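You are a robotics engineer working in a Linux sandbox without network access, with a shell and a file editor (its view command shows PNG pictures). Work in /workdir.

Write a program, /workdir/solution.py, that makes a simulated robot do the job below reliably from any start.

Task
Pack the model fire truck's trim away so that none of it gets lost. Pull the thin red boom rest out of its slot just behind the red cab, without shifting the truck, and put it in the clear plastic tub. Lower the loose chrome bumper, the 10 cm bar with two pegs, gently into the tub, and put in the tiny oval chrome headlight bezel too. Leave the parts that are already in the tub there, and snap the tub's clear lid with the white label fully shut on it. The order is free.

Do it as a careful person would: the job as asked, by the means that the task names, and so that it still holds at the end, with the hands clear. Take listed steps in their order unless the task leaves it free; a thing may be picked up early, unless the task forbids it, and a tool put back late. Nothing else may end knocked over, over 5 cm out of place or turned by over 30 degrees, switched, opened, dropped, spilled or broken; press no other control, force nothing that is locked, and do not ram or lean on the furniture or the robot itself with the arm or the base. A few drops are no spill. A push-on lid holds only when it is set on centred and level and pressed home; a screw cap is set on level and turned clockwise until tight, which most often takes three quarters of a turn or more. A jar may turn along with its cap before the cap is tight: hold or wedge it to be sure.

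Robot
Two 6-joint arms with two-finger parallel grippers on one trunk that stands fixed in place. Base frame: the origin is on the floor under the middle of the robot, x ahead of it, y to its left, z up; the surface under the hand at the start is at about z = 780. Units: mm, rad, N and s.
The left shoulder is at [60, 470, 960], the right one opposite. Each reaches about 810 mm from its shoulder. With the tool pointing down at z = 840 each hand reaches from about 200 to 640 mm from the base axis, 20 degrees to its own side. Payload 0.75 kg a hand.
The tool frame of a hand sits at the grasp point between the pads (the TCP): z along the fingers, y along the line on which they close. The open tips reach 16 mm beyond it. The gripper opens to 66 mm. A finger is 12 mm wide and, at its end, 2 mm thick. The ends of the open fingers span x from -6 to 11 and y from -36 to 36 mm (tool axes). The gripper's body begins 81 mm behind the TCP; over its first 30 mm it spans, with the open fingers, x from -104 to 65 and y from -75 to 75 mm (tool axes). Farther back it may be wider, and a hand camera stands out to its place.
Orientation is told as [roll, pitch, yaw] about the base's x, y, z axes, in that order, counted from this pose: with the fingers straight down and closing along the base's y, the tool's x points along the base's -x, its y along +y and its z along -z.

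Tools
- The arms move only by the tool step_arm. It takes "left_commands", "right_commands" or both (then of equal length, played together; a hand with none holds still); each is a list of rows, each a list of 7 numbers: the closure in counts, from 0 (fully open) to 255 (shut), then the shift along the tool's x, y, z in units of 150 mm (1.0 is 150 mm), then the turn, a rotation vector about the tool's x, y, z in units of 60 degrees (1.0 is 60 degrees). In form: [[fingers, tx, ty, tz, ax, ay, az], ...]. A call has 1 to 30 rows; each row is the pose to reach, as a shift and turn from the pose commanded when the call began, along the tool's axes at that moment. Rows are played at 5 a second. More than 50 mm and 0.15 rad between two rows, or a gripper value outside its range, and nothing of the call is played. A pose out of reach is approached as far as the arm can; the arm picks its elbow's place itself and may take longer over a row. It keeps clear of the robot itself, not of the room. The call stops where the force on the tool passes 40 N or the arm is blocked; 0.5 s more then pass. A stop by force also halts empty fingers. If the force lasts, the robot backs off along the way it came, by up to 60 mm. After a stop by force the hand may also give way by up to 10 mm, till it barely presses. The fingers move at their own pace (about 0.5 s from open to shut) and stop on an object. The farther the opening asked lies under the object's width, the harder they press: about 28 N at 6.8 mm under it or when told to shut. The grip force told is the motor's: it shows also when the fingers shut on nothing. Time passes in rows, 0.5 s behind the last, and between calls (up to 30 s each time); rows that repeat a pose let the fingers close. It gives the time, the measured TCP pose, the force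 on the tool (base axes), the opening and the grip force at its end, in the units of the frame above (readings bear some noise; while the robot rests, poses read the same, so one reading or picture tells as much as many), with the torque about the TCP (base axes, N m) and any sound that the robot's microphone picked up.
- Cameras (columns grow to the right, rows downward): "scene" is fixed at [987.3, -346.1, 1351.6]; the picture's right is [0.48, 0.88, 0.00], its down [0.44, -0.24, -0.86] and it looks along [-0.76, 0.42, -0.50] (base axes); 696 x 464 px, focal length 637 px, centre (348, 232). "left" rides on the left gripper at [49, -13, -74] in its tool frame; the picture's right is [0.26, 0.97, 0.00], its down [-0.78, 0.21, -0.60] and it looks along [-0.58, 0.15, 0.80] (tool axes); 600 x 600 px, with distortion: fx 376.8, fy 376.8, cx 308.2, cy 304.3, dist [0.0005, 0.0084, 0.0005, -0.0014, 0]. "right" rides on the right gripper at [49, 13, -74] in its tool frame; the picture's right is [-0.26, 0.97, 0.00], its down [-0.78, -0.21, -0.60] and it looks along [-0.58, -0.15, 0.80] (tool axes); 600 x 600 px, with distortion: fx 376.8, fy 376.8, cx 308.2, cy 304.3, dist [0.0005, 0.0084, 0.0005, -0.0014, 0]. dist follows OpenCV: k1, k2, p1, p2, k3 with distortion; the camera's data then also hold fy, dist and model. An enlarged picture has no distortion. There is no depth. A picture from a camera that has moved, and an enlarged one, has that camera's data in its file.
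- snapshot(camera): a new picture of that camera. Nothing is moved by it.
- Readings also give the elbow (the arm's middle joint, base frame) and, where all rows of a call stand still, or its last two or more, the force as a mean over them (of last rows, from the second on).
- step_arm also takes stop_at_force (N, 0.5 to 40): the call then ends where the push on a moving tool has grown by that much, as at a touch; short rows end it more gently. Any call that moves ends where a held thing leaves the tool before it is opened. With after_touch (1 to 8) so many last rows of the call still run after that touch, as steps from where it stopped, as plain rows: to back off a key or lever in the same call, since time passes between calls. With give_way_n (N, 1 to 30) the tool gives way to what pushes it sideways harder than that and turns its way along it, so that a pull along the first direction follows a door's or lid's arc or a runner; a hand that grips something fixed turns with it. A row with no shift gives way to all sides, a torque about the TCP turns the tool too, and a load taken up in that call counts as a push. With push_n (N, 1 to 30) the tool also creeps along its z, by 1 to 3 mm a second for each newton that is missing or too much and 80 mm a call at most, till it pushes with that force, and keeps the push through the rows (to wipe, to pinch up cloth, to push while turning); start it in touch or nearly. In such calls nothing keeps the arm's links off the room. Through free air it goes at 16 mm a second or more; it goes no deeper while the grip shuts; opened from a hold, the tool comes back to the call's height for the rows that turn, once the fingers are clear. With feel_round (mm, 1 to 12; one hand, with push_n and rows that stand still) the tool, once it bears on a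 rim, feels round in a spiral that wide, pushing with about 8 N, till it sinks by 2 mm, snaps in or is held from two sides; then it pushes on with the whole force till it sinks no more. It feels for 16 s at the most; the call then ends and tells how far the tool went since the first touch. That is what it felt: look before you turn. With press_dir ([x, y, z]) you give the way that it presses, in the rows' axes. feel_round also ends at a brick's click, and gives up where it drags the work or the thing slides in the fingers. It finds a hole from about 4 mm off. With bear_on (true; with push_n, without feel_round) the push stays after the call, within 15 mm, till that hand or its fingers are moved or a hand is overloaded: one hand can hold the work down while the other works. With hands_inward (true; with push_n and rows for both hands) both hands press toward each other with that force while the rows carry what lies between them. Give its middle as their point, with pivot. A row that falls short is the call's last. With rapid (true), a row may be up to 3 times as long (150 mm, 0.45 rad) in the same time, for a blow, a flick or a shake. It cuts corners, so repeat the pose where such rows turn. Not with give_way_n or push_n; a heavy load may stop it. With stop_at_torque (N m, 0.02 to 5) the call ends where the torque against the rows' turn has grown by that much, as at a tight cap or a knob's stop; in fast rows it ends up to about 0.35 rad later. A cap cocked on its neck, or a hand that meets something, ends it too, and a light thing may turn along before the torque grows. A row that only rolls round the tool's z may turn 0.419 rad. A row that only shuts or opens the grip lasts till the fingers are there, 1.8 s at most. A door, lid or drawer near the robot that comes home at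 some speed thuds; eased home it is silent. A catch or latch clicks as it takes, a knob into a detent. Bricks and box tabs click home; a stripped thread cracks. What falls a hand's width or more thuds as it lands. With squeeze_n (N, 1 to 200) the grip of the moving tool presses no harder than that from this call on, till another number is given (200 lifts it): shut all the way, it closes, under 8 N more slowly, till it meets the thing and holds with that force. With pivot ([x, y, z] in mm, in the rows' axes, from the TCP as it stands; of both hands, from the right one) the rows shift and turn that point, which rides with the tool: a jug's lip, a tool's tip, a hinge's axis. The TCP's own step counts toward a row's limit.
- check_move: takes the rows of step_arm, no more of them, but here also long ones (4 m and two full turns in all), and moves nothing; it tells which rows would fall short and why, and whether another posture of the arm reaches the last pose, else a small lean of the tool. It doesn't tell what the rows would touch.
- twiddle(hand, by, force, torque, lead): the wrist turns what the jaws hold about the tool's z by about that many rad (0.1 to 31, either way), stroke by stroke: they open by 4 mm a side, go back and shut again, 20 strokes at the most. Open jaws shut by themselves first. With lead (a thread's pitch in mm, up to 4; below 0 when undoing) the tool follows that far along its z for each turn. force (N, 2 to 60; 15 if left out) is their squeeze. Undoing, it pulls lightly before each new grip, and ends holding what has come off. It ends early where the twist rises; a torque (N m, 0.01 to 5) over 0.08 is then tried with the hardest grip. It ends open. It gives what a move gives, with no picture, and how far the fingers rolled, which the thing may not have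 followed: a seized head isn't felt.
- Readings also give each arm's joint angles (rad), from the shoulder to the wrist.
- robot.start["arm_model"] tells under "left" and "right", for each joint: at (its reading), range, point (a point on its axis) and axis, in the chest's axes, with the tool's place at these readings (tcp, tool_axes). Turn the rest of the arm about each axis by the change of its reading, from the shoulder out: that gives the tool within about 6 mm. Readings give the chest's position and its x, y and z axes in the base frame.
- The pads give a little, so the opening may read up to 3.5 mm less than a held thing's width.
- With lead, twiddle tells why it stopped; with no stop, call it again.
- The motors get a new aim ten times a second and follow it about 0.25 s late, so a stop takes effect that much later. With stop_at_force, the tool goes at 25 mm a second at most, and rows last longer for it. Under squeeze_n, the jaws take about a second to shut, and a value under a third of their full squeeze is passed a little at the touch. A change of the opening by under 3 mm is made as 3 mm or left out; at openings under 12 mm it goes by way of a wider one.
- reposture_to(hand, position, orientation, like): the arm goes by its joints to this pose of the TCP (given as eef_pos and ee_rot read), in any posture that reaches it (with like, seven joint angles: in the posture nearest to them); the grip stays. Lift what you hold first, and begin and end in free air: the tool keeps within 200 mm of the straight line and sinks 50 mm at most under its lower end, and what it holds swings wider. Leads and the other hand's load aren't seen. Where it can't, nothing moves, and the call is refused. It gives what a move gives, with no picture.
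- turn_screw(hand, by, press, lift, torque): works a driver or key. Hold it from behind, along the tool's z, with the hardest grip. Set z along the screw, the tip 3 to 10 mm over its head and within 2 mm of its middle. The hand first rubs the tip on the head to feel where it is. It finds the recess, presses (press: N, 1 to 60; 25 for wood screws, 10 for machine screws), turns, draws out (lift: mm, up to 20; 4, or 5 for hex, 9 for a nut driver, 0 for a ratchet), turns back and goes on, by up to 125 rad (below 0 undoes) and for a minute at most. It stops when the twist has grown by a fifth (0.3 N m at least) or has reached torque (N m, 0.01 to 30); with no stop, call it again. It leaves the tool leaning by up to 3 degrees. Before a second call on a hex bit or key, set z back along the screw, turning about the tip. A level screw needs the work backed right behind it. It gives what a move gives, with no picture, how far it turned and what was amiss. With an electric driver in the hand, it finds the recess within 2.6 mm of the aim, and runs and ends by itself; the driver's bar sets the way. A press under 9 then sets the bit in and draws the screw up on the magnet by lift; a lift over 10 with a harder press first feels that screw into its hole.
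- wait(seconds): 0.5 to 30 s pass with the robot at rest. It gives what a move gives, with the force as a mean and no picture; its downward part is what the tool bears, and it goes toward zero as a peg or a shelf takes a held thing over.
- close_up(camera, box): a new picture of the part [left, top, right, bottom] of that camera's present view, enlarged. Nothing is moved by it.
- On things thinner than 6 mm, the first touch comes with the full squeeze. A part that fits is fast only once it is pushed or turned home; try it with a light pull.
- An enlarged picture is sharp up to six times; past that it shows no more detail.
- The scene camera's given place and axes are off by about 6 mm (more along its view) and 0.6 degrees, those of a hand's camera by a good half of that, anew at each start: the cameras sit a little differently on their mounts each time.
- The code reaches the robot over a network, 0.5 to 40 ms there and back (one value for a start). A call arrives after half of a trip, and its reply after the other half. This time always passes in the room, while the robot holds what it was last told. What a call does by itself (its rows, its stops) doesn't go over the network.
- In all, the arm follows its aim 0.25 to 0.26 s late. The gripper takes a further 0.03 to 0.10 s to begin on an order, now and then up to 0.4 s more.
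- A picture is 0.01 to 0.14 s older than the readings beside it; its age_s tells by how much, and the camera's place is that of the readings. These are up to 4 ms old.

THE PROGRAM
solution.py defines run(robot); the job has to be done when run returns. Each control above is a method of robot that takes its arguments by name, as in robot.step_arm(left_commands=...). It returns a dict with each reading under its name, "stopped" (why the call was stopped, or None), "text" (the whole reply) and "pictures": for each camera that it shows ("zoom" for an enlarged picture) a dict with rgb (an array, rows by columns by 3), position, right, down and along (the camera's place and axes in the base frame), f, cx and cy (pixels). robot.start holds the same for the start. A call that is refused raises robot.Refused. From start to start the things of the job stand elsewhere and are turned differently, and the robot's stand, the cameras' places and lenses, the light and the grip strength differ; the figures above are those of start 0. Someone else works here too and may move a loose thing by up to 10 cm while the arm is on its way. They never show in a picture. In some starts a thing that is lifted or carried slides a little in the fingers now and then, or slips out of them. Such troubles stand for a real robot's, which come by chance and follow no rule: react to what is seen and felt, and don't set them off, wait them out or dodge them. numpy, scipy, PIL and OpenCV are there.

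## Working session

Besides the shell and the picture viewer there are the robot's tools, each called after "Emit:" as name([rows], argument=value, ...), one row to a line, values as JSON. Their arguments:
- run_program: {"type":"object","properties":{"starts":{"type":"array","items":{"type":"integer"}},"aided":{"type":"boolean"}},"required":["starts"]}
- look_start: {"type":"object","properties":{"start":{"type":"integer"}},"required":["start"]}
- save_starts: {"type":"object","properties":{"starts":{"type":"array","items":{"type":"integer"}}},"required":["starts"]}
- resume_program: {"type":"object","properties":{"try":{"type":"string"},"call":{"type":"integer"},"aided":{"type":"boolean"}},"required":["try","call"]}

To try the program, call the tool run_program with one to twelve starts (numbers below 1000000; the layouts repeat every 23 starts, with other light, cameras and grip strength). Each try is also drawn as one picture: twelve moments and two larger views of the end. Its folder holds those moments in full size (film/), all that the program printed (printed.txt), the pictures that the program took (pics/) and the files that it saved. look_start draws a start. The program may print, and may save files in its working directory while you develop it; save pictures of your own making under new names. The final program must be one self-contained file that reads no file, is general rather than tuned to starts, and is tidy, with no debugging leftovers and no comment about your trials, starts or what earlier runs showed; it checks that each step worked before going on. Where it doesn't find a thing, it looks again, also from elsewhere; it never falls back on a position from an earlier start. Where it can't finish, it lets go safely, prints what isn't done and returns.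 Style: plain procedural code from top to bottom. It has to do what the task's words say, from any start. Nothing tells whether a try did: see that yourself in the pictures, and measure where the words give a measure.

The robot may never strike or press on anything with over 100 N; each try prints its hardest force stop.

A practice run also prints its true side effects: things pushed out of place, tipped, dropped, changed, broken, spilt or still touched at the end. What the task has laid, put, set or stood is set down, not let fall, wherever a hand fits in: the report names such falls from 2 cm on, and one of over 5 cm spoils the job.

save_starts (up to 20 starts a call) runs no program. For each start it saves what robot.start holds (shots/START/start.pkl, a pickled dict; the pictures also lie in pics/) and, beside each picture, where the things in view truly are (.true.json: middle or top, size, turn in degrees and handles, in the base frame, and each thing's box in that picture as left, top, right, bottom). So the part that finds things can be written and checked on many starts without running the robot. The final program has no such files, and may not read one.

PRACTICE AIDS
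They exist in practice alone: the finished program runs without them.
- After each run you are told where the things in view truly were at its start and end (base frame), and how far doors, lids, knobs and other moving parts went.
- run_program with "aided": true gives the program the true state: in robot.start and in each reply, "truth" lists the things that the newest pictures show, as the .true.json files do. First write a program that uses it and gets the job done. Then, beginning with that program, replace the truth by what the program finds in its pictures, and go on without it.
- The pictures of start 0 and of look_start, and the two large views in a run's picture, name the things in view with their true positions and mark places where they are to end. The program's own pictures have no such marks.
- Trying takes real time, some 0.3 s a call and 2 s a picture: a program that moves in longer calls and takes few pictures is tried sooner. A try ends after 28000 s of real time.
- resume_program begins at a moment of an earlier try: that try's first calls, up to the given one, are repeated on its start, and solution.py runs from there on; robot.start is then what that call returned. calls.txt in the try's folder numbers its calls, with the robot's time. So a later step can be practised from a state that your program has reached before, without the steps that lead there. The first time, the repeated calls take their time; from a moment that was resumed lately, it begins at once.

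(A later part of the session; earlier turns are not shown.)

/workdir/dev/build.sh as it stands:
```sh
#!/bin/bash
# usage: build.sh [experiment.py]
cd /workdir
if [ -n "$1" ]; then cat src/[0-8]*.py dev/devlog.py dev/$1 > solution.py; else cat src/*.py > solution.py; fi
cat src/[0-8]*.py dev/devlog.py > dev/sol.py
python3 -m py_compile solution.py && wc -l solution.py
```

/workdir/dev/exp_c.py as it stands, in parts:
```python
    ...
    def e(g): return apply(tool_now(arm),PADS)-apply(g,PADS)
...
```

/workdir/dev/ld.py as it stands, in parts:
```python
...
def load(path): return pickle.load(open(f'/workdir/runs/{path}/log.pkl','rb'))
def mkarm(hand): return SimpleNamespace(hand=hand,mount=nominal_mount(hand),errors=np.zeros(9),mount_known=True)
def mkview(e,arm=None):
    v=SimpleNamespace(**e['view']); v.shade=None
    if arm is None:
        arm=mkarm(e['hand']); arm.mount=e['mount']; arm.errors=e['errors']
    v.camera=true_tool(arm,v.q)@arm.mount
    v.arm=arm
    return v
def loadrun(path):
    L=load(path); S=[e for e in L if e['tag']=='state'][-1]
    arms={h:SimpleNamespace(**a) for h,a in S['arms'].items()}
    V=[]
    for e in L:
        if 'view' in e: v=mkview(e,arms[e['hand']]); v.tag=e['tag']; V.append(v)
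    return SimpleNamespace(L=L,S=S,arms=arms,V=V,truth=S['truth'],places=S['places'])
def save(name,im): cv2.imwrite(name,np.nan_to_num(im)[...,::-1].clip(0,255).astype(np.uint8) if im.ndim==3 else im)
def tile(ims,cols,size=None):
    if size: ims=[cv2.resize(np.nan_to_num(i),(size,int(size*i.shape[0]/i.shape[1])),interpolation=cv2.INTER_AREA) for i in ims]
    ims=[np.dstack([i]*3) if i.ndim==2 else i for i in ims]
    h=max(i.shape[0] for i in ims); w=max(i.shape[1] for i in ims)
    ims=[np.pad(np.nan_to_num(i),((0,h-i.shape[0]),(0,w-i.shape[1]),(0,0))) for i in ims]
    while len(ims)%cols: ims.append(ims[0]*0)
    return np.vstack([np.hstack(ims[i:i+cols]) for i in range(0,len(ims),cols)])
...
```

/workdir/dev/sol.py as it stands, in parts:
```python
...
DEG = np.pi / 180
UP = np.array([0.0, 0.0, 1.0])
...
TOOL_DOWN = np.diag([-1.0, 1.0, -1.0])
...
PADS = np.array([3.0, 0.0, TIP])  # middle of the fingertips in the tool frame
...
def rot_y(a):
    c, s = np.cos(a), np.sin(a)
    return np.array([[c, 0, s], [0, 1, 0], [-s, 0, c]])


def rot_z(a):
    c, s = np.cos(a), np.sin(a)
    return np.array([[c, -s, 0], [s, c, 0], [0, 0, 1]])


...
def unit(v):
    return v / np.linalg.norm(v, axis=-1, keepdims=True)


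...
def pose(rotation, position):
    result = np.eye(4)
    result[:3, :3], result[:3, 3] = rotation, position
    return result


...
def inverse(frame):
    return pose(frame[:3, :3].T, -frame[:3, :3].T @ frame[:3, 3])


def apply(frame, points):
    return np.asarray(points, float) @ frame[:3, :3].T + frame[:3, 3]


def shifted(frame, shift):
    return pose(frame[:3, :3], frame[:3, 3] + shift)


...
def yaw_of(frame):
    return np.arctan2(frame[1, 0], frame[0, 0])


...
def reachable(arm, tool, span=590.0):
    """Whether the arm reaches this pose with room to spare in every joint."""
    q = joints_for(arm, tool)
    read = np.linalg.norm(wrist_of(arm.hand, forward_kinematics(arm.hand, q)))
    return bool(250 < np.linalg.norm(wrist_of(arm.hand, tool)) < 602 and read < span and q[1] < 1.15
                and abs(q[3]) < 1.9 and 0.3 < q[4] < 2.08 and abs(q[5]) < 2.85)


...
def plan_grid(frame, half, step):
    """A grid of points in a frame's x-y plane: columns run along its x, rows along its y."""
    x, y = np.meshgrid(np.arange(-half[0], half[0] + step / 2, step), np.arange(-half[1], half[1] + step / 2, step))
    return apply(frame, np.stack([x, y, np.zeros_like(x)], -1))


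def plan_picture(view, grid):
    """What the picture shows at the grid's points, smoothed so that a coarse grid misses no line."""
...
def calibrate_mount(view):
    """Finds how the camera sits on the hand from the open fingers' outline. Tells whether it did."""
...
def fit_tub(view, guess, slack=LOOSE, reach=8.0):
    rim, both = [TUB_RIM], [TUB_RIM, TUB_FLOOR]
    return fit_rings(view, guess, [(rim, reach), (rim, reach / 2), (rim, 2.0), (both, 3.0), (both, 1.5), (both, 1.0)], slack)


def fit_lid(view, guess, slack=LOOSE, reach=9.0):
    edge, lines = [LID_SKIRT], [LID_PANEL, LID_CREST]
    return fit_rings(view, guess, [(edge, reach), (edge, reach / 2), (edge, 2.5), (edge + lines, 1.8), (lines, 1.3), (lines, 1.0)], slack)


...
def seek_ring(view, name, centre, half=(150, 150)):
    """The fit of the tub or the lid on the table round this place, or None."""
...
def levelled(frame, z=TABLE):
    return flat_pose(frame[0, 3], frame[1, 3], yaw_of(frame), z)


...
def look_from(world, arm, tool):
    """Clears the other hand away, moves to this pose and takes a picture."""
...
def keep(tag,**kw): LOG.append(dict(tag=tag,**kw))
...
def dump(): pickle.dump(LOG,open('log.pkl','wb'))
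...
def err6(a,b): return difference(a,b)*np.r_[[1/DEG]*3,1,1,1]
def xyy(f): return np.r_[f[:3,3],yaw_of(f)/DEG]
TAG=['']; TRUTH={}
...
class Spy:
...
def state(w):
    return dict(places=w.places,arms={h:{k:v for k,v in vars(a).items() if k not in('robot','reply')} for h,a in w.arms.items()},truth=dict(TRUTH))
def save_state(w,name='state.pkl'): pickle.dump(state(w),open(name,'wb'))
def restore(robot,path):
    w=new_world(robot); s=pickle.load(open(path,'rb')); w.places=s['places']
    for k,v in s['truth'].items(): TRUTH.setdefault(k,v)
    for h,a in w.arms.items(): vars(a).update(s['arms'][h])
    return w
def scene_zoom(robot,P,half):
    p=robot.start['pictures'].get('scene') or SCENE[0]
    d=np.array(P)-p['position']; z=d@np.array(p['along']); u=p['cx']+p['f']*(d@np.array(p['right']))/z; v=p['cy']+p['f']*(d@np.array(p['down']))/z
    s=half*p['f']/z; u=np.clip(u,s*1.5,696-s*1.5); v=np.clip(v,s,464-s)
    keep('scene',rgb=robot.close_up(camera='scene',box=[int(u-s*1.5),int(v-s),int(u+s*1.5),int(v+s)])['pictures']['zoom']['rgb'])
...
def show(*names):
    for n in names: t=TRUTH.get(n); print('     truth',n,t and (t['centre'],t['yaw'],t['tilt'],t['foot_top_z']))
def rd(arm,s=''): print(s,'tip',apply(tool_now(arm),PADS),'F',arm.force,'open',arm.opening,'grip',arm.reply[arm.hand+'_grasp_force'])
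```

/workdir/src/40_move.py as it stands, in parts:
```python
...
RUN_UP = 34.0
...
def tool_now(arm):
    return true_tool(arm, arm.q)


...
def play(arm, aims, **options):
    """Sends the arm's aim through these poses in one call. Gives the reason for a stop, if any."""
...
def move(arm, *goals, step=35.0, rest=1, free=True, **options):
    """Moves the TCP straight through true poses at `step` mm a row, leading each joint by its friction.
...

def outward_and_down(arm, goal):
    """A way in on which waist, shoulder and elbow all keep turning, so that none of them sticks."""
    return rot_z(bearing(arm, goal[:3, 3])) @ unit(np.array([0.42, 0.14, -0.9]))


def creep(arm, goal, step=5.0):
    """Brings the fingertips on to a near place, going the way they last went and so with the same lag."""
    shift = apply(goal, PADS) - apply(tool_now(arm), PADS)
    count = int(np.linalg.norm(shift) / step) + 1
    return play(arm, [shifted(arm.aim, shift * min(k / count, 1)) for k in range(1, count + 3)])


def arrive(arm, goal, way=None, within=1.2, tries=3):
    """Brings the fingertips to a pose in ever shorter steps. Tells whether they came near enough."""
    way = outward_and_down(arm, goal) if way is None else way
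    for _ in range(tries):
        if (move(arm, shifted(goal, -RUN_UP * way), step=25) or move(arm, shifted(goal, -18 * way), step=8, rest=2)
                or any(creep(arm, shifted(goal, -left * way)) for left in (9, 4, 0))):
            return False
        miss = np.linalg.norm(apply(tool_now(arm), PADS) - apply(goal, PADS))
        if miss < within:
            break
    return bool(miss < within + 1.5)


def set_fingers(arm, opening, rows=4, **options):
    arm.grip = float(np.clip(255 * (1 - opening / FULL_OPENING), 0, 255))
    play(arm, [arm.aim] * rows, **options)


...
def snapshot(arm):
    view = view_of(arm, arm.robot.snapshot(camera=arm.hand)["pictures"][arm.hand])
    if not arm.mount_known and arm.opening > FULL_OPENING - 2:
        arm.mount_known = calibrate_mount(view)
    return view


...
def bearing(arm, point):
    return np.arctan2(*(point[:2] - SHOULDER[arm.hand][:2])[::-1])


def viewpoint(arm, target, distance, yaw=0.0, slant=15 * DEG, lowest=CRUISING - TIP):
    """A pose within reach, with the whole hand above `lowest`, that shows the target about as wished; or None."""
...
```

```bash
cd /workdir; python3 - <<'EOF'
p='src/40_move.py'; s=open(p).read()
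a=s.index('def outward_and_down'); b=s.index('def set_fingers')
s=s[:a]+'''def outward_and_down(arm, goal):
    """A way in on which waist, shoulder and elbow all keep turning, so that none of them sticks."""
    return rot_z(bearing(arm, goal[:3, 3])) @ unit(np.array([0.62, 0.16, -0.77]))


def fingers_off(arm, goal):
    return apply(goal, PADS) - apply(tool_now(arm), PADS)


def nudge(arm, shift, step=5.0, rest=2, **options):
    """Shifts the aim as it stands, which keeps the lag of a move that goes on the same way."""
    count = int(np.linalg.norm(shift) / step) + 1
    return play(arm, [shifted(arm.aim, shift * min(k / count, 1)) for k in range(1, count + rest + 1)], **options)


def arrive(arm, goal, way=None, within=1.2, tries=3):
    """Brings the fingertips to a pose in ever shorter steps. Tells whether they came near enough."""
    way = outward_and_down(arm, goal) if way is None else way
    for _ in range(tries):
        if (move(arm, shifted(goal, -RUN_UP * way), step=25) or move(arm, shifted(goal, -20 * way), step=5, rest=2)
                or any(nudge(arm, share * fingers_off(arm, goal)) for share in (0.45, 0.55, 1.0))):
            return False
        if np.linalg.norm(fingers_off(arm, goal)) < within:
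            break
    return bool(np.linalg.norm(fingers_off(arm, goal)) < within + 1.5)


'''+s[b:]
open(p,'w').write(s)
EOF
cat > dev/exp_d.py <<'EOF'
def tool_at(tip,yaw,tilt=0.,toward=0.):
    R=rot_z(toward)@rot_y(-tilt)@rot_z(yaw-toward)@TOOL_DOWN
    return pose(R,tip-R@PADS)
def run(robot):
    robot=Spy(robot); robot.start.setdefault('pictures',{}); w=restore(robot,'/workdir/runs/009_start0/state.pkl'); arm=w.arms['right']; L=w.arms['left']
    try:
        lid=w.places['lid']; tub=w.places['tub']
        v=look_from(w,arm,viewpoint(arm,lid[:3,3],230,0)); f=fit_lid(v,lid); lid=f.pose; print('lid',xyy(lid),f.support)
        lid=levelled(lid,lid[2,3])
        g=tool_at(apply(lid,(0,-61.5,2.0)),yaw_of(lid))
        set_fingers(arm,24)
        print(arrive(arm,g),fingers_off(arm,g)); rd(arm,'at'); scene_zoom(robot,g[:3,3],50)
        set_fingers(arm,0,rows=6); rd(arm,'shut'); show('tub lid'); scene_zoom(robot,g[:3,3],50); show('tub lid')
        move(arm,shifted(g,(0,0,30)),step=5); rd(arm,'up'); scene_zoom(robot,lid[:3,3],100); show('tub lid')
        move(arm,shifted(g,(0,0,85)),step=10); rd(arm,'up'); scene_zoom(robot,lid[:3,3]+(0,0,60),100); show('tub lid')
        TAG[0]='held'; v=snapshot(arm); guess=tool_now(arm)@inverse(g)@lid; f=fit_lid(v,guess); print('held',err6(f.pose,guess),f.support,f.in_view)
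        w.places['held']=inverse(tool_now(arm))@guess
        v=look_from(w,L,viewpoint(L,tub[:3,3]+25*UP,260,-1.2,40*DEG)) if 0 else None
        save_state(w)
    finally:
        keep('state',**state(w)); dump()
EOF
dev/build.sh exp_d.py
```

```text
816 solution.py
```

Emit:
resume_program(try="009_start0", call=40, aided=true)

```text
start 0: the program ran to its end; ended at 109 s after 16 calls; force stops 0; side effects: parts tub/cap is still touched; picture: runs/017_start0/film.png
truly, at the start (base frame, mm): boom rest middle [638.0, 53.0, 854.0], turned -89.0 degrees; parts tub middle [414.0, 41.0, 805.0], turned -124.0 degrees; chrome bumper middle [376.0, 179.0, 792.0], turned -89.0 degrees; headlight bezel middle [433.0, 264.0, 782.0], turned -26.0 degrees; roof beacon middle [419.0, 23.0, 786.0], turned -128.0 degrees; tub lid middle [380.0, -150.0, 783.0], turned -90.0 degrees; model extinguisher middle [376.0, 61.0, 785.0], turned -118.0 degrees; roof beacon middle [439.0, 48.0, 786.0], turned -128.0 degrees; model extinguisher middle [389.0, 78.0, 785.0], turned -128.0 degrees; model fire truck middle [640.0, -49.0, 824.0], turned -89.0 degrees; rear left wheel middle [608.0, -175.0, 804.0], turned to -0.0 degrees (shut 0.0, open 360.0); front left wheel middle [595.0, 104.0, 804.0], turned to -0.0 degrees (shut 0.0, open 360.0); truck cab middle [637.0, 128.0, 841.0], turned -89.0 degrees; front right wheel middle [679.0, 106.0, 804.0], turned to -0.0 degrees (shut 0.0, open 360.0)
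truly, at the end (base frame, mm): boom rest middle [638.0, 53.0, 854.0], turned -89.0 degrees; parts tub middle [414.0, 41.0, 805.0], turned -124.0 degrees; chrome bumper middle [376.0, 179.0, 792.0], turned -89.0 degrees; headlight bezel middle [433.0, 264.0, 782.0], turned -26.0 degrees; tub lid middle [380.0, -150.0, 868.0], turned -90.0 degrees; roof beacon middle [419.0, 23.0, 786.0], turned -128.0 degrees; roof beacon middle [439.0, 48.0, 786.0], turned -128.0 degrees; model extinguisher middle [376.0, 61.0, 785.0], turned -118.0 degrees; model extinguisher middle [389.0, 78.0, 785.0], turned -128.0 degrees; clothes peg leg middle [521.0, 590.0, 790.0], turned to -0.0 degrees (shut 0.0, open 14.0); clothes peg middle [520.0, 585.0, 784.0], turned -95.0 degrees; model fire truck middle [640.0, -49.0, 824.0], turned -89.0 degrees; clothes peg leg middle [550.0, 590.0, 790.0], turned to -0.0 degrees (shut 0.0, open 14.0); clothes peg middle [550.0, 585.0, 784.0], turned -87.0 degrees; clothes peg leg middle [579.0, 590.0, 790.0], turned to -0.0 degrees (shut 0.0, open 14.0); clothes peg middle [580.0, 585.0, 784.0], turned -79.0 degrees
truly, parts that move: rear left wheel turns from 0 (shut) to 360 (open) degrees: -0 at the start, -0 to -0 on the way, -0 at the end; front left wheel turns from 0 (shut) to 360 (open) degrees: -0 at the start, -0 to -0 on the way, -0 at the end; front right wheel turns from 0 (shut) to 360 (open) degrees: -0 at the start, -0 to -0 on the way, -0 at the end; clothes peg leg turns from 0 (shut) to 14 (open) degrees: -0 at the start, -0 to -0 on the way, -0 at the end; clothes peg leg turns from 0 (shut) to 14 (open) degrees: -0 at the start, -0 to -0 on the way, -0 at the end; clothes peg leg turns from 0 (shut) to 14 (open) degrees: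 -0 at the start, -0 to -0 on the way, -0 at the end
lid [ 374.6 -151.4  780.1    0.1] [1.  0.9]
True [ 0.6  0.5 -0.1]
at tip [ 374.1 -213.4  782.1] F [-8.9 -8.3  4.6] open 23.7 grip 0.0
shut tip [ 374.6 -212.9  782.1] F [-9.2 -7.6  4.7] open 7.6 grip 27.9
     truth tub lid ([380.0, -151.0, 784.0], -90.0, 0, [780.0, 787.0])
     truth tub lid ([380.0, -151.0, 784.0], -90.0, 0, [780.0, 787.0])
up tip [ 375.5 -212.7  813.2] F [ 0.2 -0.1 -9.9] open 7.6 grip 28.1
     truth tub lid ([381.0, -150.0, 815.0], -90.0, 0, [811.0, 819.0])
up tip [ 374.3 -212.7  866.2] F [ -0.5   0.  -10.3] open 7.6 grip 28.4
     truth tub lid ([380.0, -150.0, 868.0], -90.0, 0, [863.0, 872.0])
held [0. 0. 0. 0. 0. 0.] [0.] 0.0
```

```bash
cd /workdir/dev; cat > sv.py <<'EOF'
from ld import *
import sys
# sv.py run cols size [tag filter]
R=loadrun(sys.argv[1]); tags=sys.argv[4].split(',') if len(sys.argv)>4 else None
ims=[(e['rgb'] if 'rgb' in e else e['view']['rgb']).copy() for e in R.L if ('rgb' in e or 'view' in e) and (not tags or e['tag'] in tags)]
if len(sys.argv)>5: ims=eval('ims['+sys.argv[5]+']')
save('m1.png',tile(ims,int(sys.argv[2]),int(sys.argv[3])))
EOF
python3 sv.py 017_start0 3 600
```

```text
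(no output)
```

View /workdir/dev/m1.png

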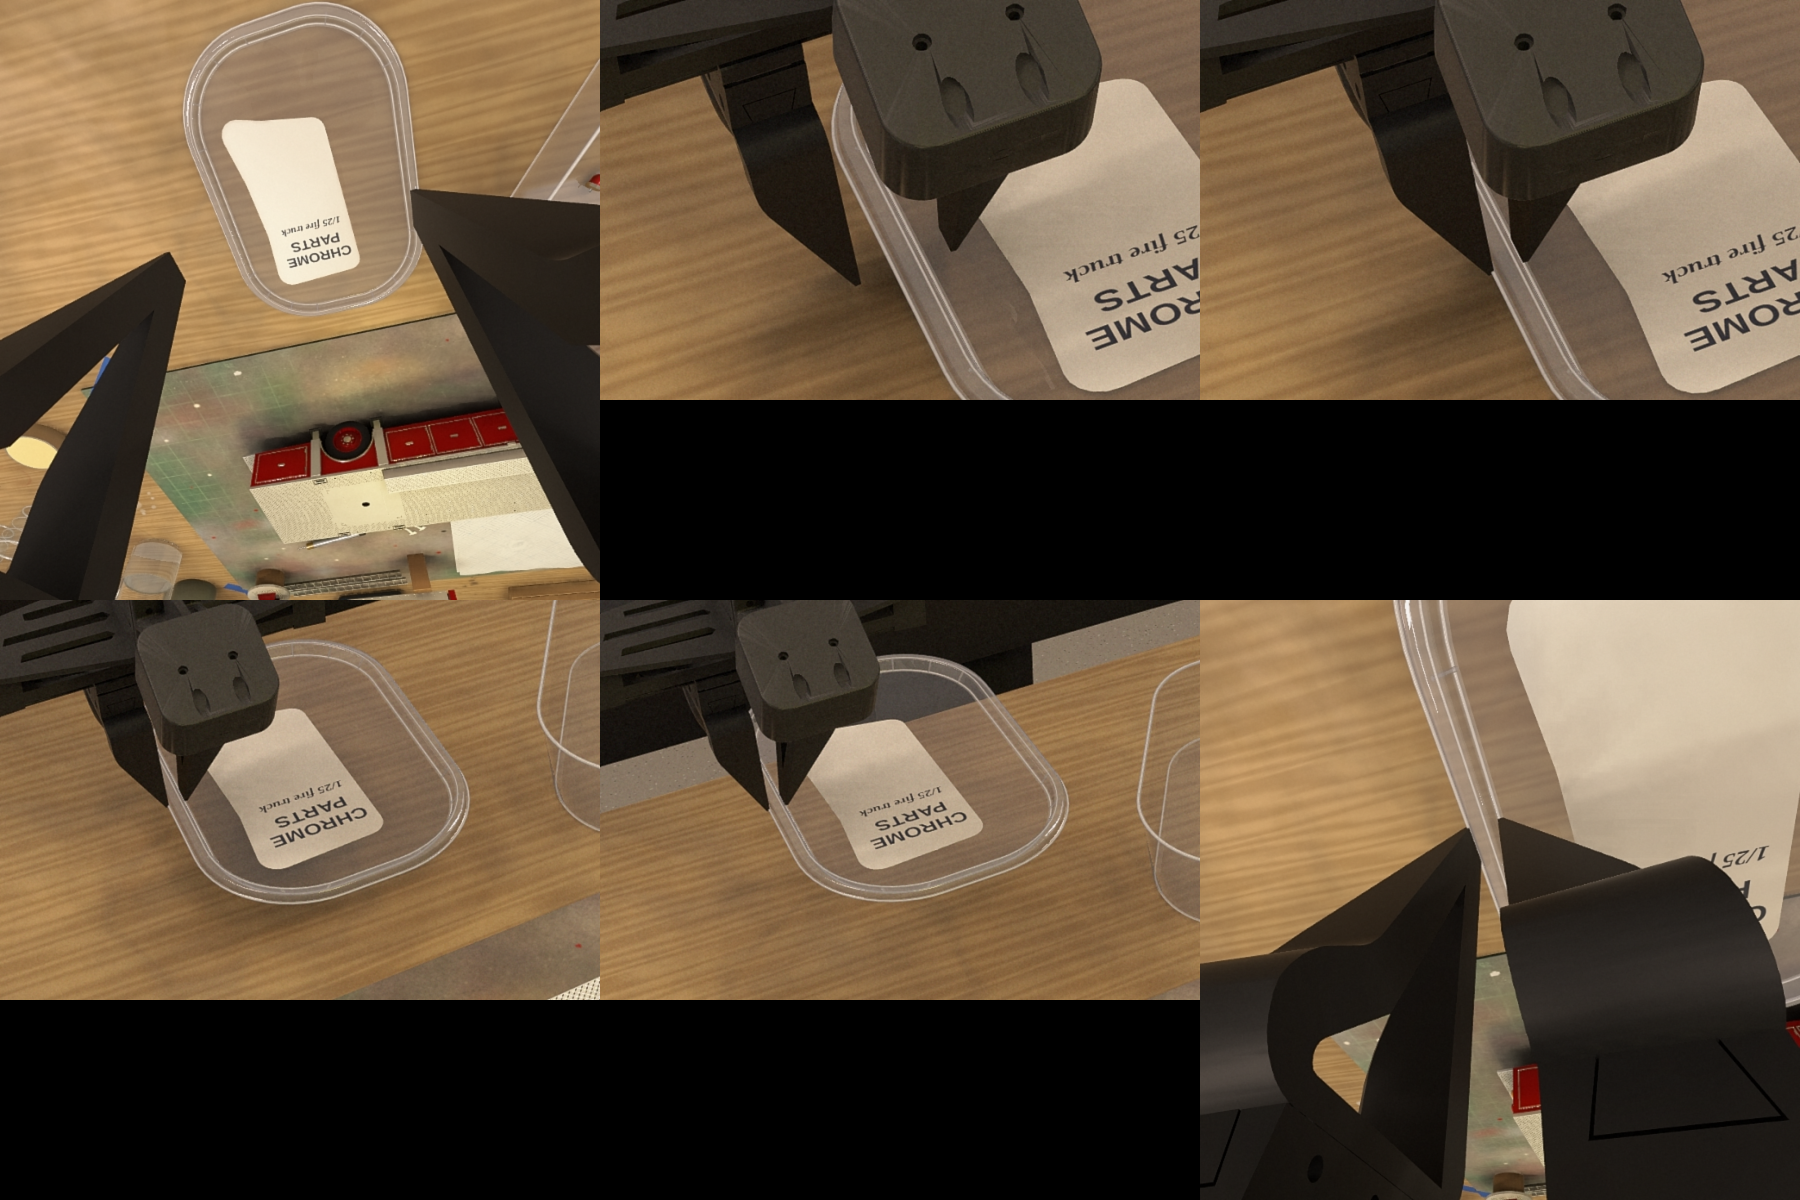

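```bash
cd /workdir; cat > dev/exp_e.py <<'EOF'
def tool_at(tip,yaw,tilt=0.,toward=0.):
    R=rot_z(toward)@rot_y(-tilt)@rot_z(yaw-toward)@TOOL_DOWN
    return pose(R,tip-R@PADS)
def run(robot):
    robot=Spy(robot); robot.start.setdefault('pictures',{}); w=restore(robot,'/workdir/runs/017_start0/state.pkl'); arm=w.arms['right']; L=w.arms['left']
    try:
        tub=w.places['tub']@pose(rot_z(np.pi),(0,0,0)); held=w.places['held']
        move(L,viewpoint(L,tub[:3,3]+40*UP,270,-1.3,45*DEG),rest=2)
        def look(z,s):
            TAG[0]='left'; v=snapshot(L); t=fit_tub(v,tub,(.5*DEG,2*DEG,4,1),3); f=fit_lid(v,shifted(tub,(0,0,z)),reach=5)
            print(s,'tub',err6(t.pose,tub),t.support,'lid-tub',err6(f.pose,tub),f.support,round(f.in_view,2)); show('tub lid','parts tub')
        look(44,'none')
        g=shifted(tub,(0,0,53))@inverse(held)
        move(arm,shifted(g,(0,0,35))); print(arrive(arm,g),fingers_off(arm,g)); look(53,'hover')
        for z in(50,48,46,44,42):
            move(arm,shifted(g,(0,0,z-53)),step=3,rest=2,free=False); print(z,err6(tool_now(arm)@held,tub),arm.force)
        look(46,'down')
        set_fingers(arm,20); look(46,'released'); scene_zoom(robot,tub[:3,3]+30*UP,80)
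        move(arm,shifted(tool_now(arm),(0,0,30)),step=10); set_fingers(arm,0); 
        g=tool_at(tub[:3,3]+52*UP,0.3,10*DEG,bearing(arm,tub[:3,3])); print(reachable(arm,g)); move(arm,shifted(g,(0,0,30))); arrive(arm,g); look(46,'before press'); save_state(w); print('call',robot.n)
        for k in range(12):
            r=nudge(arm,np.array([0,0,-4.]),step=2,rest=3); print(k,apply(tool_now(arm),PADS)-tub[:3,3],arm.reply['right_mean force'],r)
            if r: break
        look(44,'pressed'); scene_zoom(robot,tub[:3,3]+30*UP,80)
        move(arm,shifted(g,(0,0,40)),step=10); look(44,'after')
    finally:
        keep('state',**state(w)); dump()
EOF
dev/build.sh exp_e.py; tail -1 runs/017_start0/calls.txt
```

```text
822 solution.py
56 108.6 s snapshot
```

Emit:
resume_program(try="017_start0", call=56, aided=true)

```text
start 0: the program ran to its end; ended at 167 s after 43 calls; force stops 0; side effects: none; picture: runs/018_start0/film.png
truly, at the start (base frame, mm): boom rest middle [638.0, 53.0, 854.0], turned -89.0 degrees; parts tub middle [414.0, 41.0, 805.0], turned -124.0 degrees; chrome bumper middle [376.0, 179.0, 792.0], turned -89.0 degrees; headlight bezel middle [433.0, 264.0, 782.0], turned -26.0 degrees; roof beacon middle [419.0, 23.0, 786.0], turned -128.0 degrees; tub lid middle [380.0, -150.0, 783.0], turned -90.0 degrees; model extinguisher middle [376.0, 61.0, 785.0], turned -118.0 degrees; roof beacon middle [439.0, 48.0, 786.0], turned -128.0 degrees; model extinguisher middle [389.0, 78.0, 785.0], turned -128.0 degrees; model fire truck middle [640.0, -49.0, 824.0], turned -89.0 degrees; rear left wheel middle [608.0, -175.0, 804.0], turned to -0.0 degrees (shut 0.0, open 360.0); front left wheel middle [595.0, 104.0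, 804.0], turned to -0.0 degrees (shut 0.0, open 360.0); truck cab middle [637.0, 128.0, 841.0], turned -89.0 degrees; front right wheel middle [679.0, 106.0, 804.0], turned to -0.0 degrees (shut 0.0, open 360.0)
truly, at the end (base frame, mm): boom rest middle [638.0, 53.0, 854.0], turned -89.0 degrees; parts tub middle [416.0, 50.0, 805.0], turned -128.0 degrees; chrome bumper middle [376.0, 179.0, 792.0], turned -89.0 degrees; headlight bezel middle [433.0, 264.0, 782.0], turned -26.0 degrees; tub lid middle [421.0, 51.0, 832.0], turned -125.0 degrees; roof beacon middle [419.0, 30.0, 786.0], turned -130.0 degrees; roof beacon middle [441.0, 55.0, 786.0], turned -133.0 degrees; model extinguisher middle [379.0, 71.0, 785.0], turned -122.0 degrees; model extinguisher middle [393.0, 88.0, 785.0], turned -132.0 degrees; front left wheel middle [595.0, 104.0, 804.0], turned to -0.0 degrees (shut 0.0, open 360.0); model fire truck middle [640.0, -49.0, 824.0], turned -89.0 degrees; truck cab middle [637.0, 128.0, 841.0], turned -89.0 degrees; front right wheel middle [679.0, 106.0, 804.0], turned to -0.0 degrees (shut 0.0, open 360.0); rear left wheel middle [608.0, -175.0, 804.0], turned to -0.0 degrees (shut 0.0, open 360.0); paper towel middle [853.0, 56.0, 784.0], its own corners [[758.0, 193.0, 784.0], [743.0, -77.0, 784.0], [947.0, -86.0, 784.0], [960.0, 197.0, 783.0]], 100% lying open
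truly, parts that move: rear left wheel turns from 0 (shut) to 360 (open) degrees: -0 at the start, -0 to -0 on the way, -0 at the end; front left wheel turns from 0 (shut) to 360 (open) degrees: -0 at the start, -0 to -0 on the way, -0 at the end; front right wheel turns from 0 (shut) to 360 (open) degrees: -0 at the start, -0 to -0 on the way, -0 at the end; clothes peg leg turns from 0 (shut) to 14 (open) degrees: -0 at the start, -0 to -0 on the way, -0 at the end; clothes peg leg turns from 0 (shut) to 14 (open) degrees: -0 at the start, -0 to -0 on the way, -0 at the end; clothes peg leg turns from 0 (shut) to 14 (open) degrees: -0 at the start, -0 to -0 on the way, -0 at the end
1.   0.4 -1.5  1.1 -2.7 42.7] [0.  0.3] 1.0
     truth tub lid ([381.0, -150.0, 869.0], -90.0, 0, [865.0, 873.0])
     truth parts tub ([414.0, 41.0, 805.0], -124.0, 0, [780.0, 830.0])
True [-0.7  0.  -0.4]
hover tub [ 0.3 -0.1 -0.  -0.8  0.9  0. ] [0.6 0.7] lid-tub [-1.3 -0.9  0.9  0.6 -0.7 50.8] [0.4 0.5] 0.99
     truth tub lid ([417.0, 39.0, 837.0], -124.0, 1, [832.0, 842.0])
     truth parts tub ([414.0, 41.0, 805.0], -124.0, 0, [780.0, 830.0])
50 [ 0.1 -0.2 -0.3  1.1  0.5 51.2] [-14.8 -20.   -0.9]
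48 [ 0.2 -0.2 -0.2  0.9  0.3 49.6] [3.9 2.9 5.4]
46 [ 0.2 -0.2 -0.2  0.8  0.2 48.6] [6.  7.1 8.5]
44 [ 0.3 -0.3 -0.2  0.9  0.4 48.4] [ 7.6  9.  10.5]
42 [ 0.4 -0.3 -0.2  1.   0.7 48.3] [ 7.6  7.  13.2]
down tub [ 0.4 -0.2  0.1 -0.6  1.   0.2] [0.8 0.7] lid-tub [ 1.4 -2.1  0.   2.2  0.2 50.3] [0.7 0.8] 1.0
     truth tub lid ([417.0, 40.0, 834.0], -124.0, 2, [826.0, 841.0])
     truth parts tub ([414.0, 41.0, 805.0], -124.0, 0, [780.0, 830.0])
released tub [ 0.2 -0.2  0.1  0.6  2.3 -0.1] [0.8 0.7] lid-tub [ 1.4 -1.6  0.2  3.9  3.3 49.8] [0.8 0.8] 1.0
     truth tub lid ([419.0, 43.0, 833.0], -124.0, 2, [826.0, 840.0])
     truth parts tub ([415.0, 43.0, 805.0], -124.0, 0, [780.0, 830.0])
True
before press tub [ 0.4 -0.1  0.1  0.4  2.5  0.2] [0.8 0.5] lid-tub [ 0.4 -1.2  0.4  2.9  2.9 49.1] [0.7 0.8] 1.0
     truth tub lid ([418.0, 42.0, 832.0], -124.0, 1, [827.0, 838.0])
     truth parts tub ([415.0, 42.0, 805.0], -124.0, 0, [780.0, 830.0])
call 27
0 [ 0.8  0.7 51.4] [3.26, 3.93, 5.71] None
1 [ 0.8  1.  50.3] [-2.2, -3.43, 6.98] None
2 [ 1.7  2.4 50.2] [8.9, 10.25, 14.01] None
3 [ 1.8  3.9 50.3] [9.47, 11.18, 16.33] None
4 [ 2.1  4.8 50. ] [10.78, 13.22, 19.03] None
5 [ 2.3  5.8 50.3] [7.71, 9.85, 20.96] None
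6 [ 2.3  6.7 50.1] [7.29, 9.98, 22.46] None
7 [ 3.   7.6 50.4] [0.18, 0.12, 22.93] None
8 [ 3.5  8.3 50.3] [5.76, 7.38, 26.47] None
9 [ 4.4  9.7 50. ] [-3.2, -4.82, 24.95] None
10 [ 4.7 10.2 49.9] [-4.74, -6.6, 27.0] None
11 [ 5.3 11.3 50.1] [-3.28, -4.18, 29.91] None
pressed tub [-0.5  0.2 -1.6 -1.6 -0.9  1. ] [0.1 0.1] lid-tub [ 1.6 -1.1 -2.9  0.1  5.9 51. ] [0.3 0.1] 1.0
     truth tub lid ([422.0, 52.0, 832.0], -126.0, 1, [826.0, 838.0])
     truth parts tub ([417.0, 50.0, 805.0], -128.0, 0, [780.0, 830.0])
after tub [-0.2  0.2  0.9 -1.3  0.1  0.6] [0.1 0.1] lid-tub [ 3.4 -4.3  1.9  1.5  4.3 47.6] [0.3 0.2] 1.0
     truth tub lid ([421.0, 51.0, 832.0], -125.0, 1, [827.0, 838.0])
     truth parts tub ([416.0, 50.0, 805.0], -128.0, 0, [780.0, 830.0])
```

```bash
cd /workdir/dev; python3 -c "
from ld import *
R=loadrun('018_start0'); V=R.V
ims=[cv2.resize(V[i].rgb[40:340,130:490],None,fx=2.5,fy=2.5,interpolation=cv2.INTER_CUBIC) for i in (1,2)]+[cv2.resize(e['rgb'],(900,600)) for e in R.L if e['tag']=='scene']
save('m1.png',tile(ims,2))"
```

```text
(no output)
```

View /workdir/dev/m1.png

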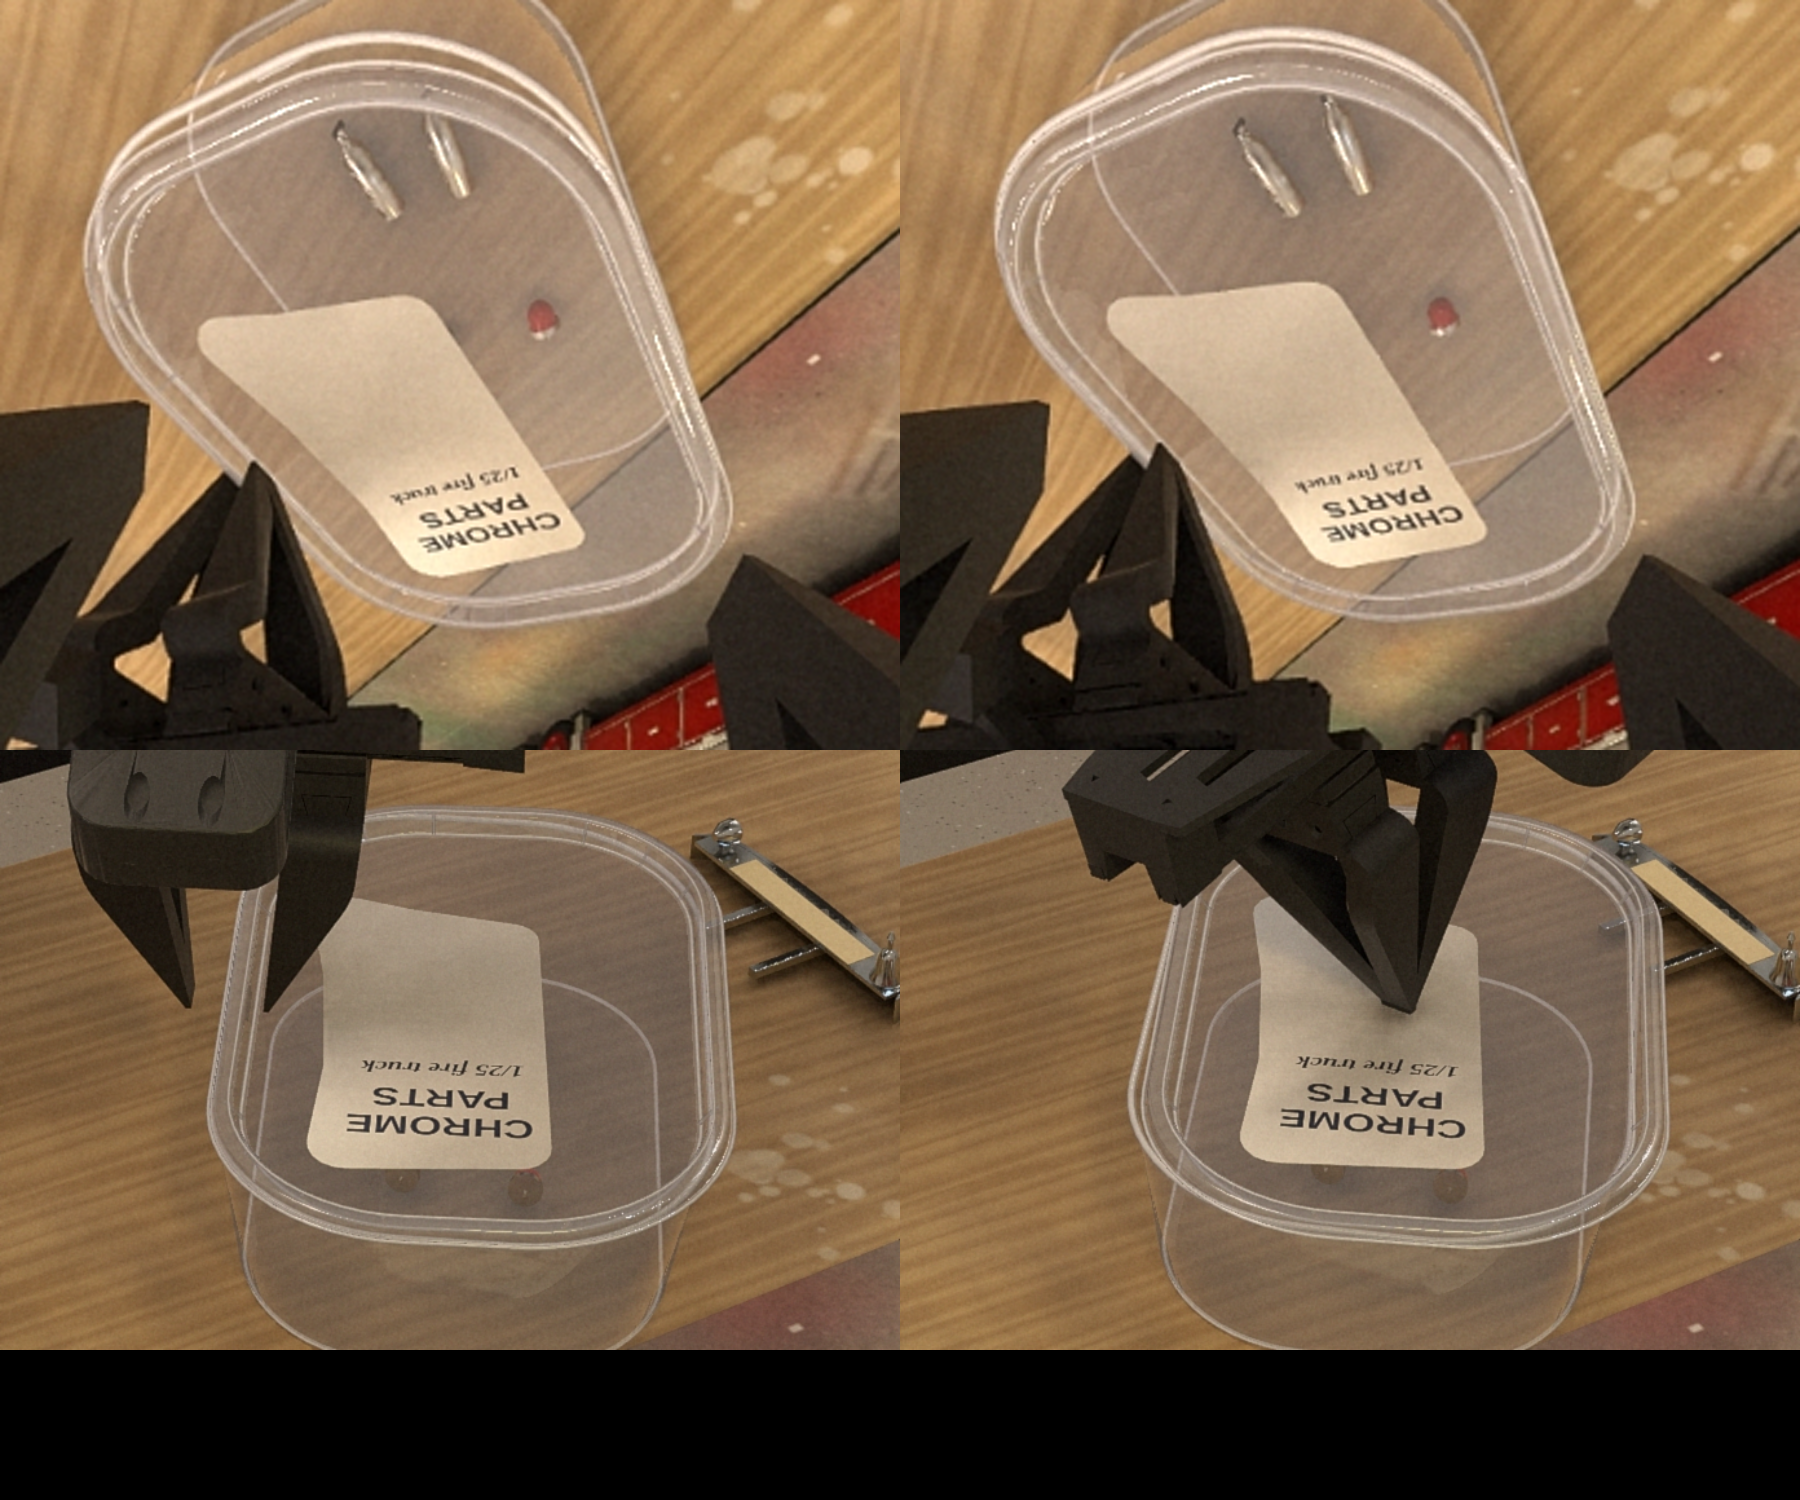

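```bash
cd /workdir/dev; cat > t13.py <<'EOF'
from ld import *
out=[];ALL=[]
for r in ['007_start5','007_start18','007_start4','007_start28','009_start0','009_start10']:
    L=load(r); ps=[]
    for e in L:
        if 'view' not in e or e['hand']!='right': continue
        e.setdefault('errors',np.zeros(9)); a=mkarm('right'); v=mkview(e,a); calibrate_mount(v)
        f=seek_ring(v,'lid',np.array([380,-350 if r=='009_start10' else -140,780]),(130,130))
        if f and f.support.min()>.75:
            F=f.pose
            if abs(yaw_of(F))>np.pi/2: F=F@pose(rot_z(np.pi),(0,0,0))
            ps.append(plan_picture(v,plan_grid(shifted(F,(0,0,1.0)),(100,72),.25))); ALL.append((r,v,F))
    print(r,len(ps)); out.append(np.nanmedian(ps,0))
save('m1.png',tile(out,3,600)); pickle.dump((out,ALL),open('lab.pkl','wb'))
EOF
python3 t13.py 2>/dev/null
```

```text
007_start5 9
007_start18 9
007_start4 9
007_start28 11
009_start0 6
009_start10 4
```

View /workdir/dev/m1.png

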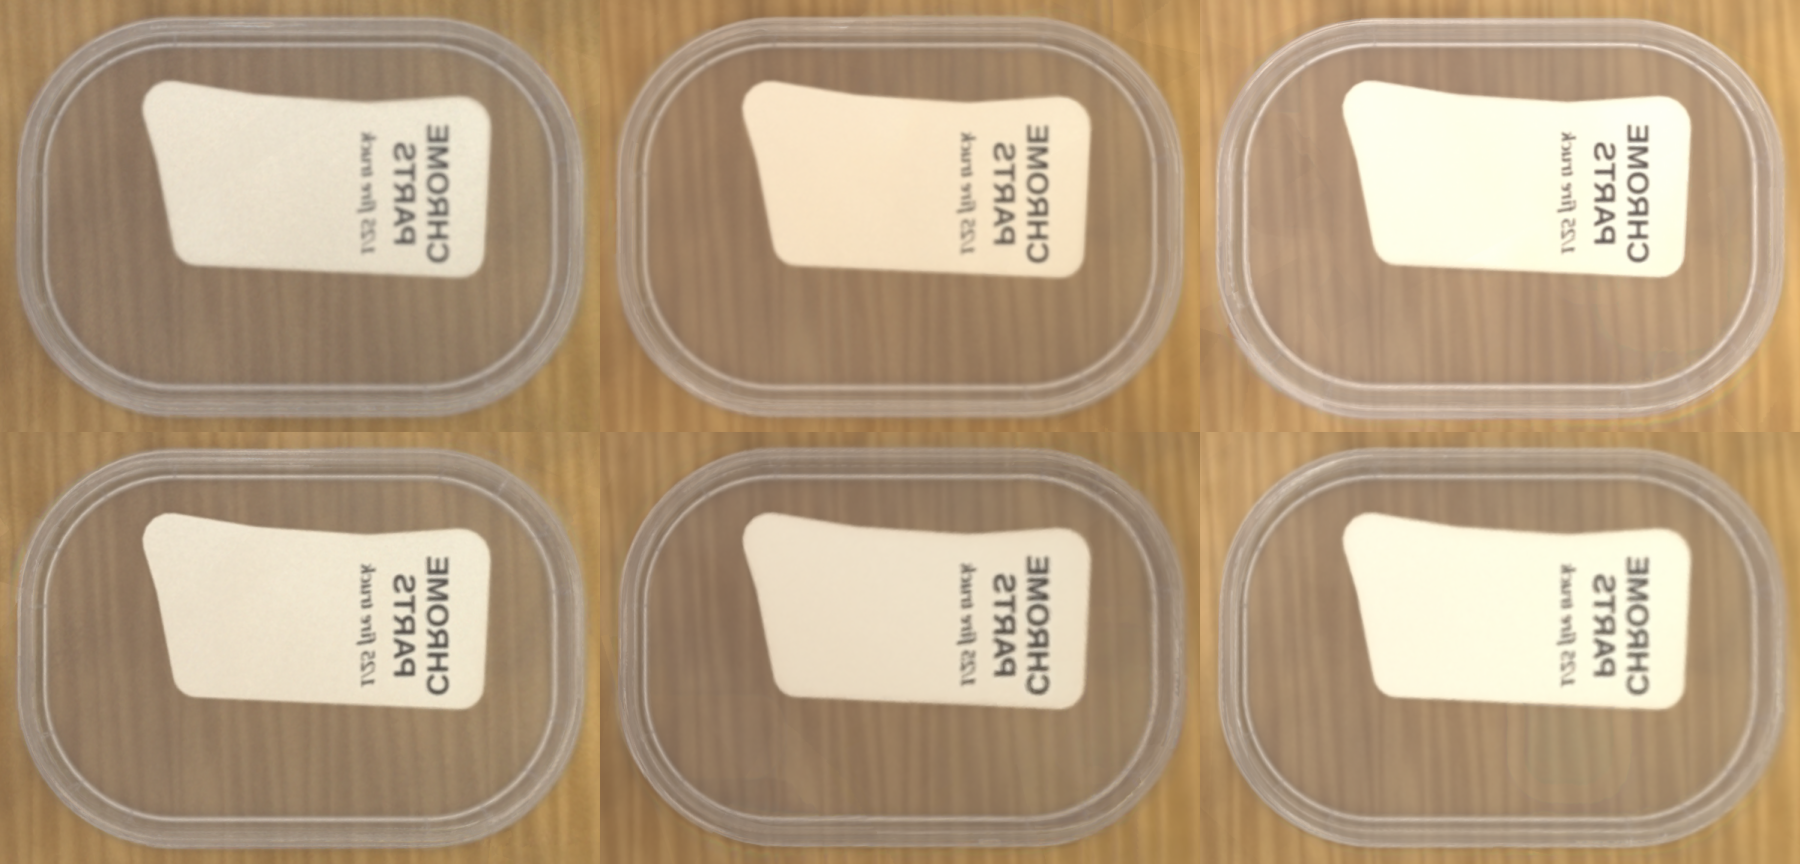

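```bash
cd /workdir/dev; cat > t14.py <<'EOF'
from ld import *
out,ALL=pickle.load(open('lab.pkl','rb'))
im=np.mean([np.log(o[...,2]+20) for o in out],0)
big=cv2.resize(im,None,fx=4,fy=4,interpolation=cv2.INTER_CUBIC)
inside=np.median(im[250:300,300:400]); outside=np.median(im[420:470,300:500])
m=(big>(inside+outside)/2).astype(np.uint8)
c=max(cv2.findContours(m,cv2.RETR_EXTERNAL,cv2.CHAIN_APPROX_NONE)[0],key=lambda c:cv2.contourArea(c)*(cv2.contourArea(c)<3e6))
p=cv2.approxPolyDP(c,2.6,True)[:,0].astype(float)
p=((p+.5)/4-.5)*.25-(100,72)
area=np.sum(p[:,0]*np.roll(p[:,1],-1)-p[:,1]*np.roll(p[:,0],-1))/2
if area<0: p=p[::-1]
print(len(p),abs(area)); print(', '.join('(%.1f, %.1f)'%tuple(x) for x in p))
EOF
python3 t14.py
```

```text
31 6416.46875
(-48.9, -43.3), (-47.9, -43.9), (-45.3, -45.0), (-41.8, -45.1), (-15.1, -40.7), (17.3, -38.3), (25.3, -38.2), (51.5, -40.0), (56.1, -39.7), (58.2, -38.9), (59.8, -38.0), (62.0, -35.7), (63.3, -32.7), (63.7, -30.3), (61.7, 11.0), (61.4, 13.8), (61.0, 15.4), (59.5, 17.7), (57.9, 19.2), (55.7, 20.2), (53.0, 20.5), (-34.0, 16.5), (-37.2, 16.0), (-38.7, 15.2), (-40.5, 13.7), (-41.7, 11.7), (-42.3, 9.7), (-47.7, -18.2), (-52.2, -33.0), (-52.5, -37.0), (-51.5, -40.4)
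```

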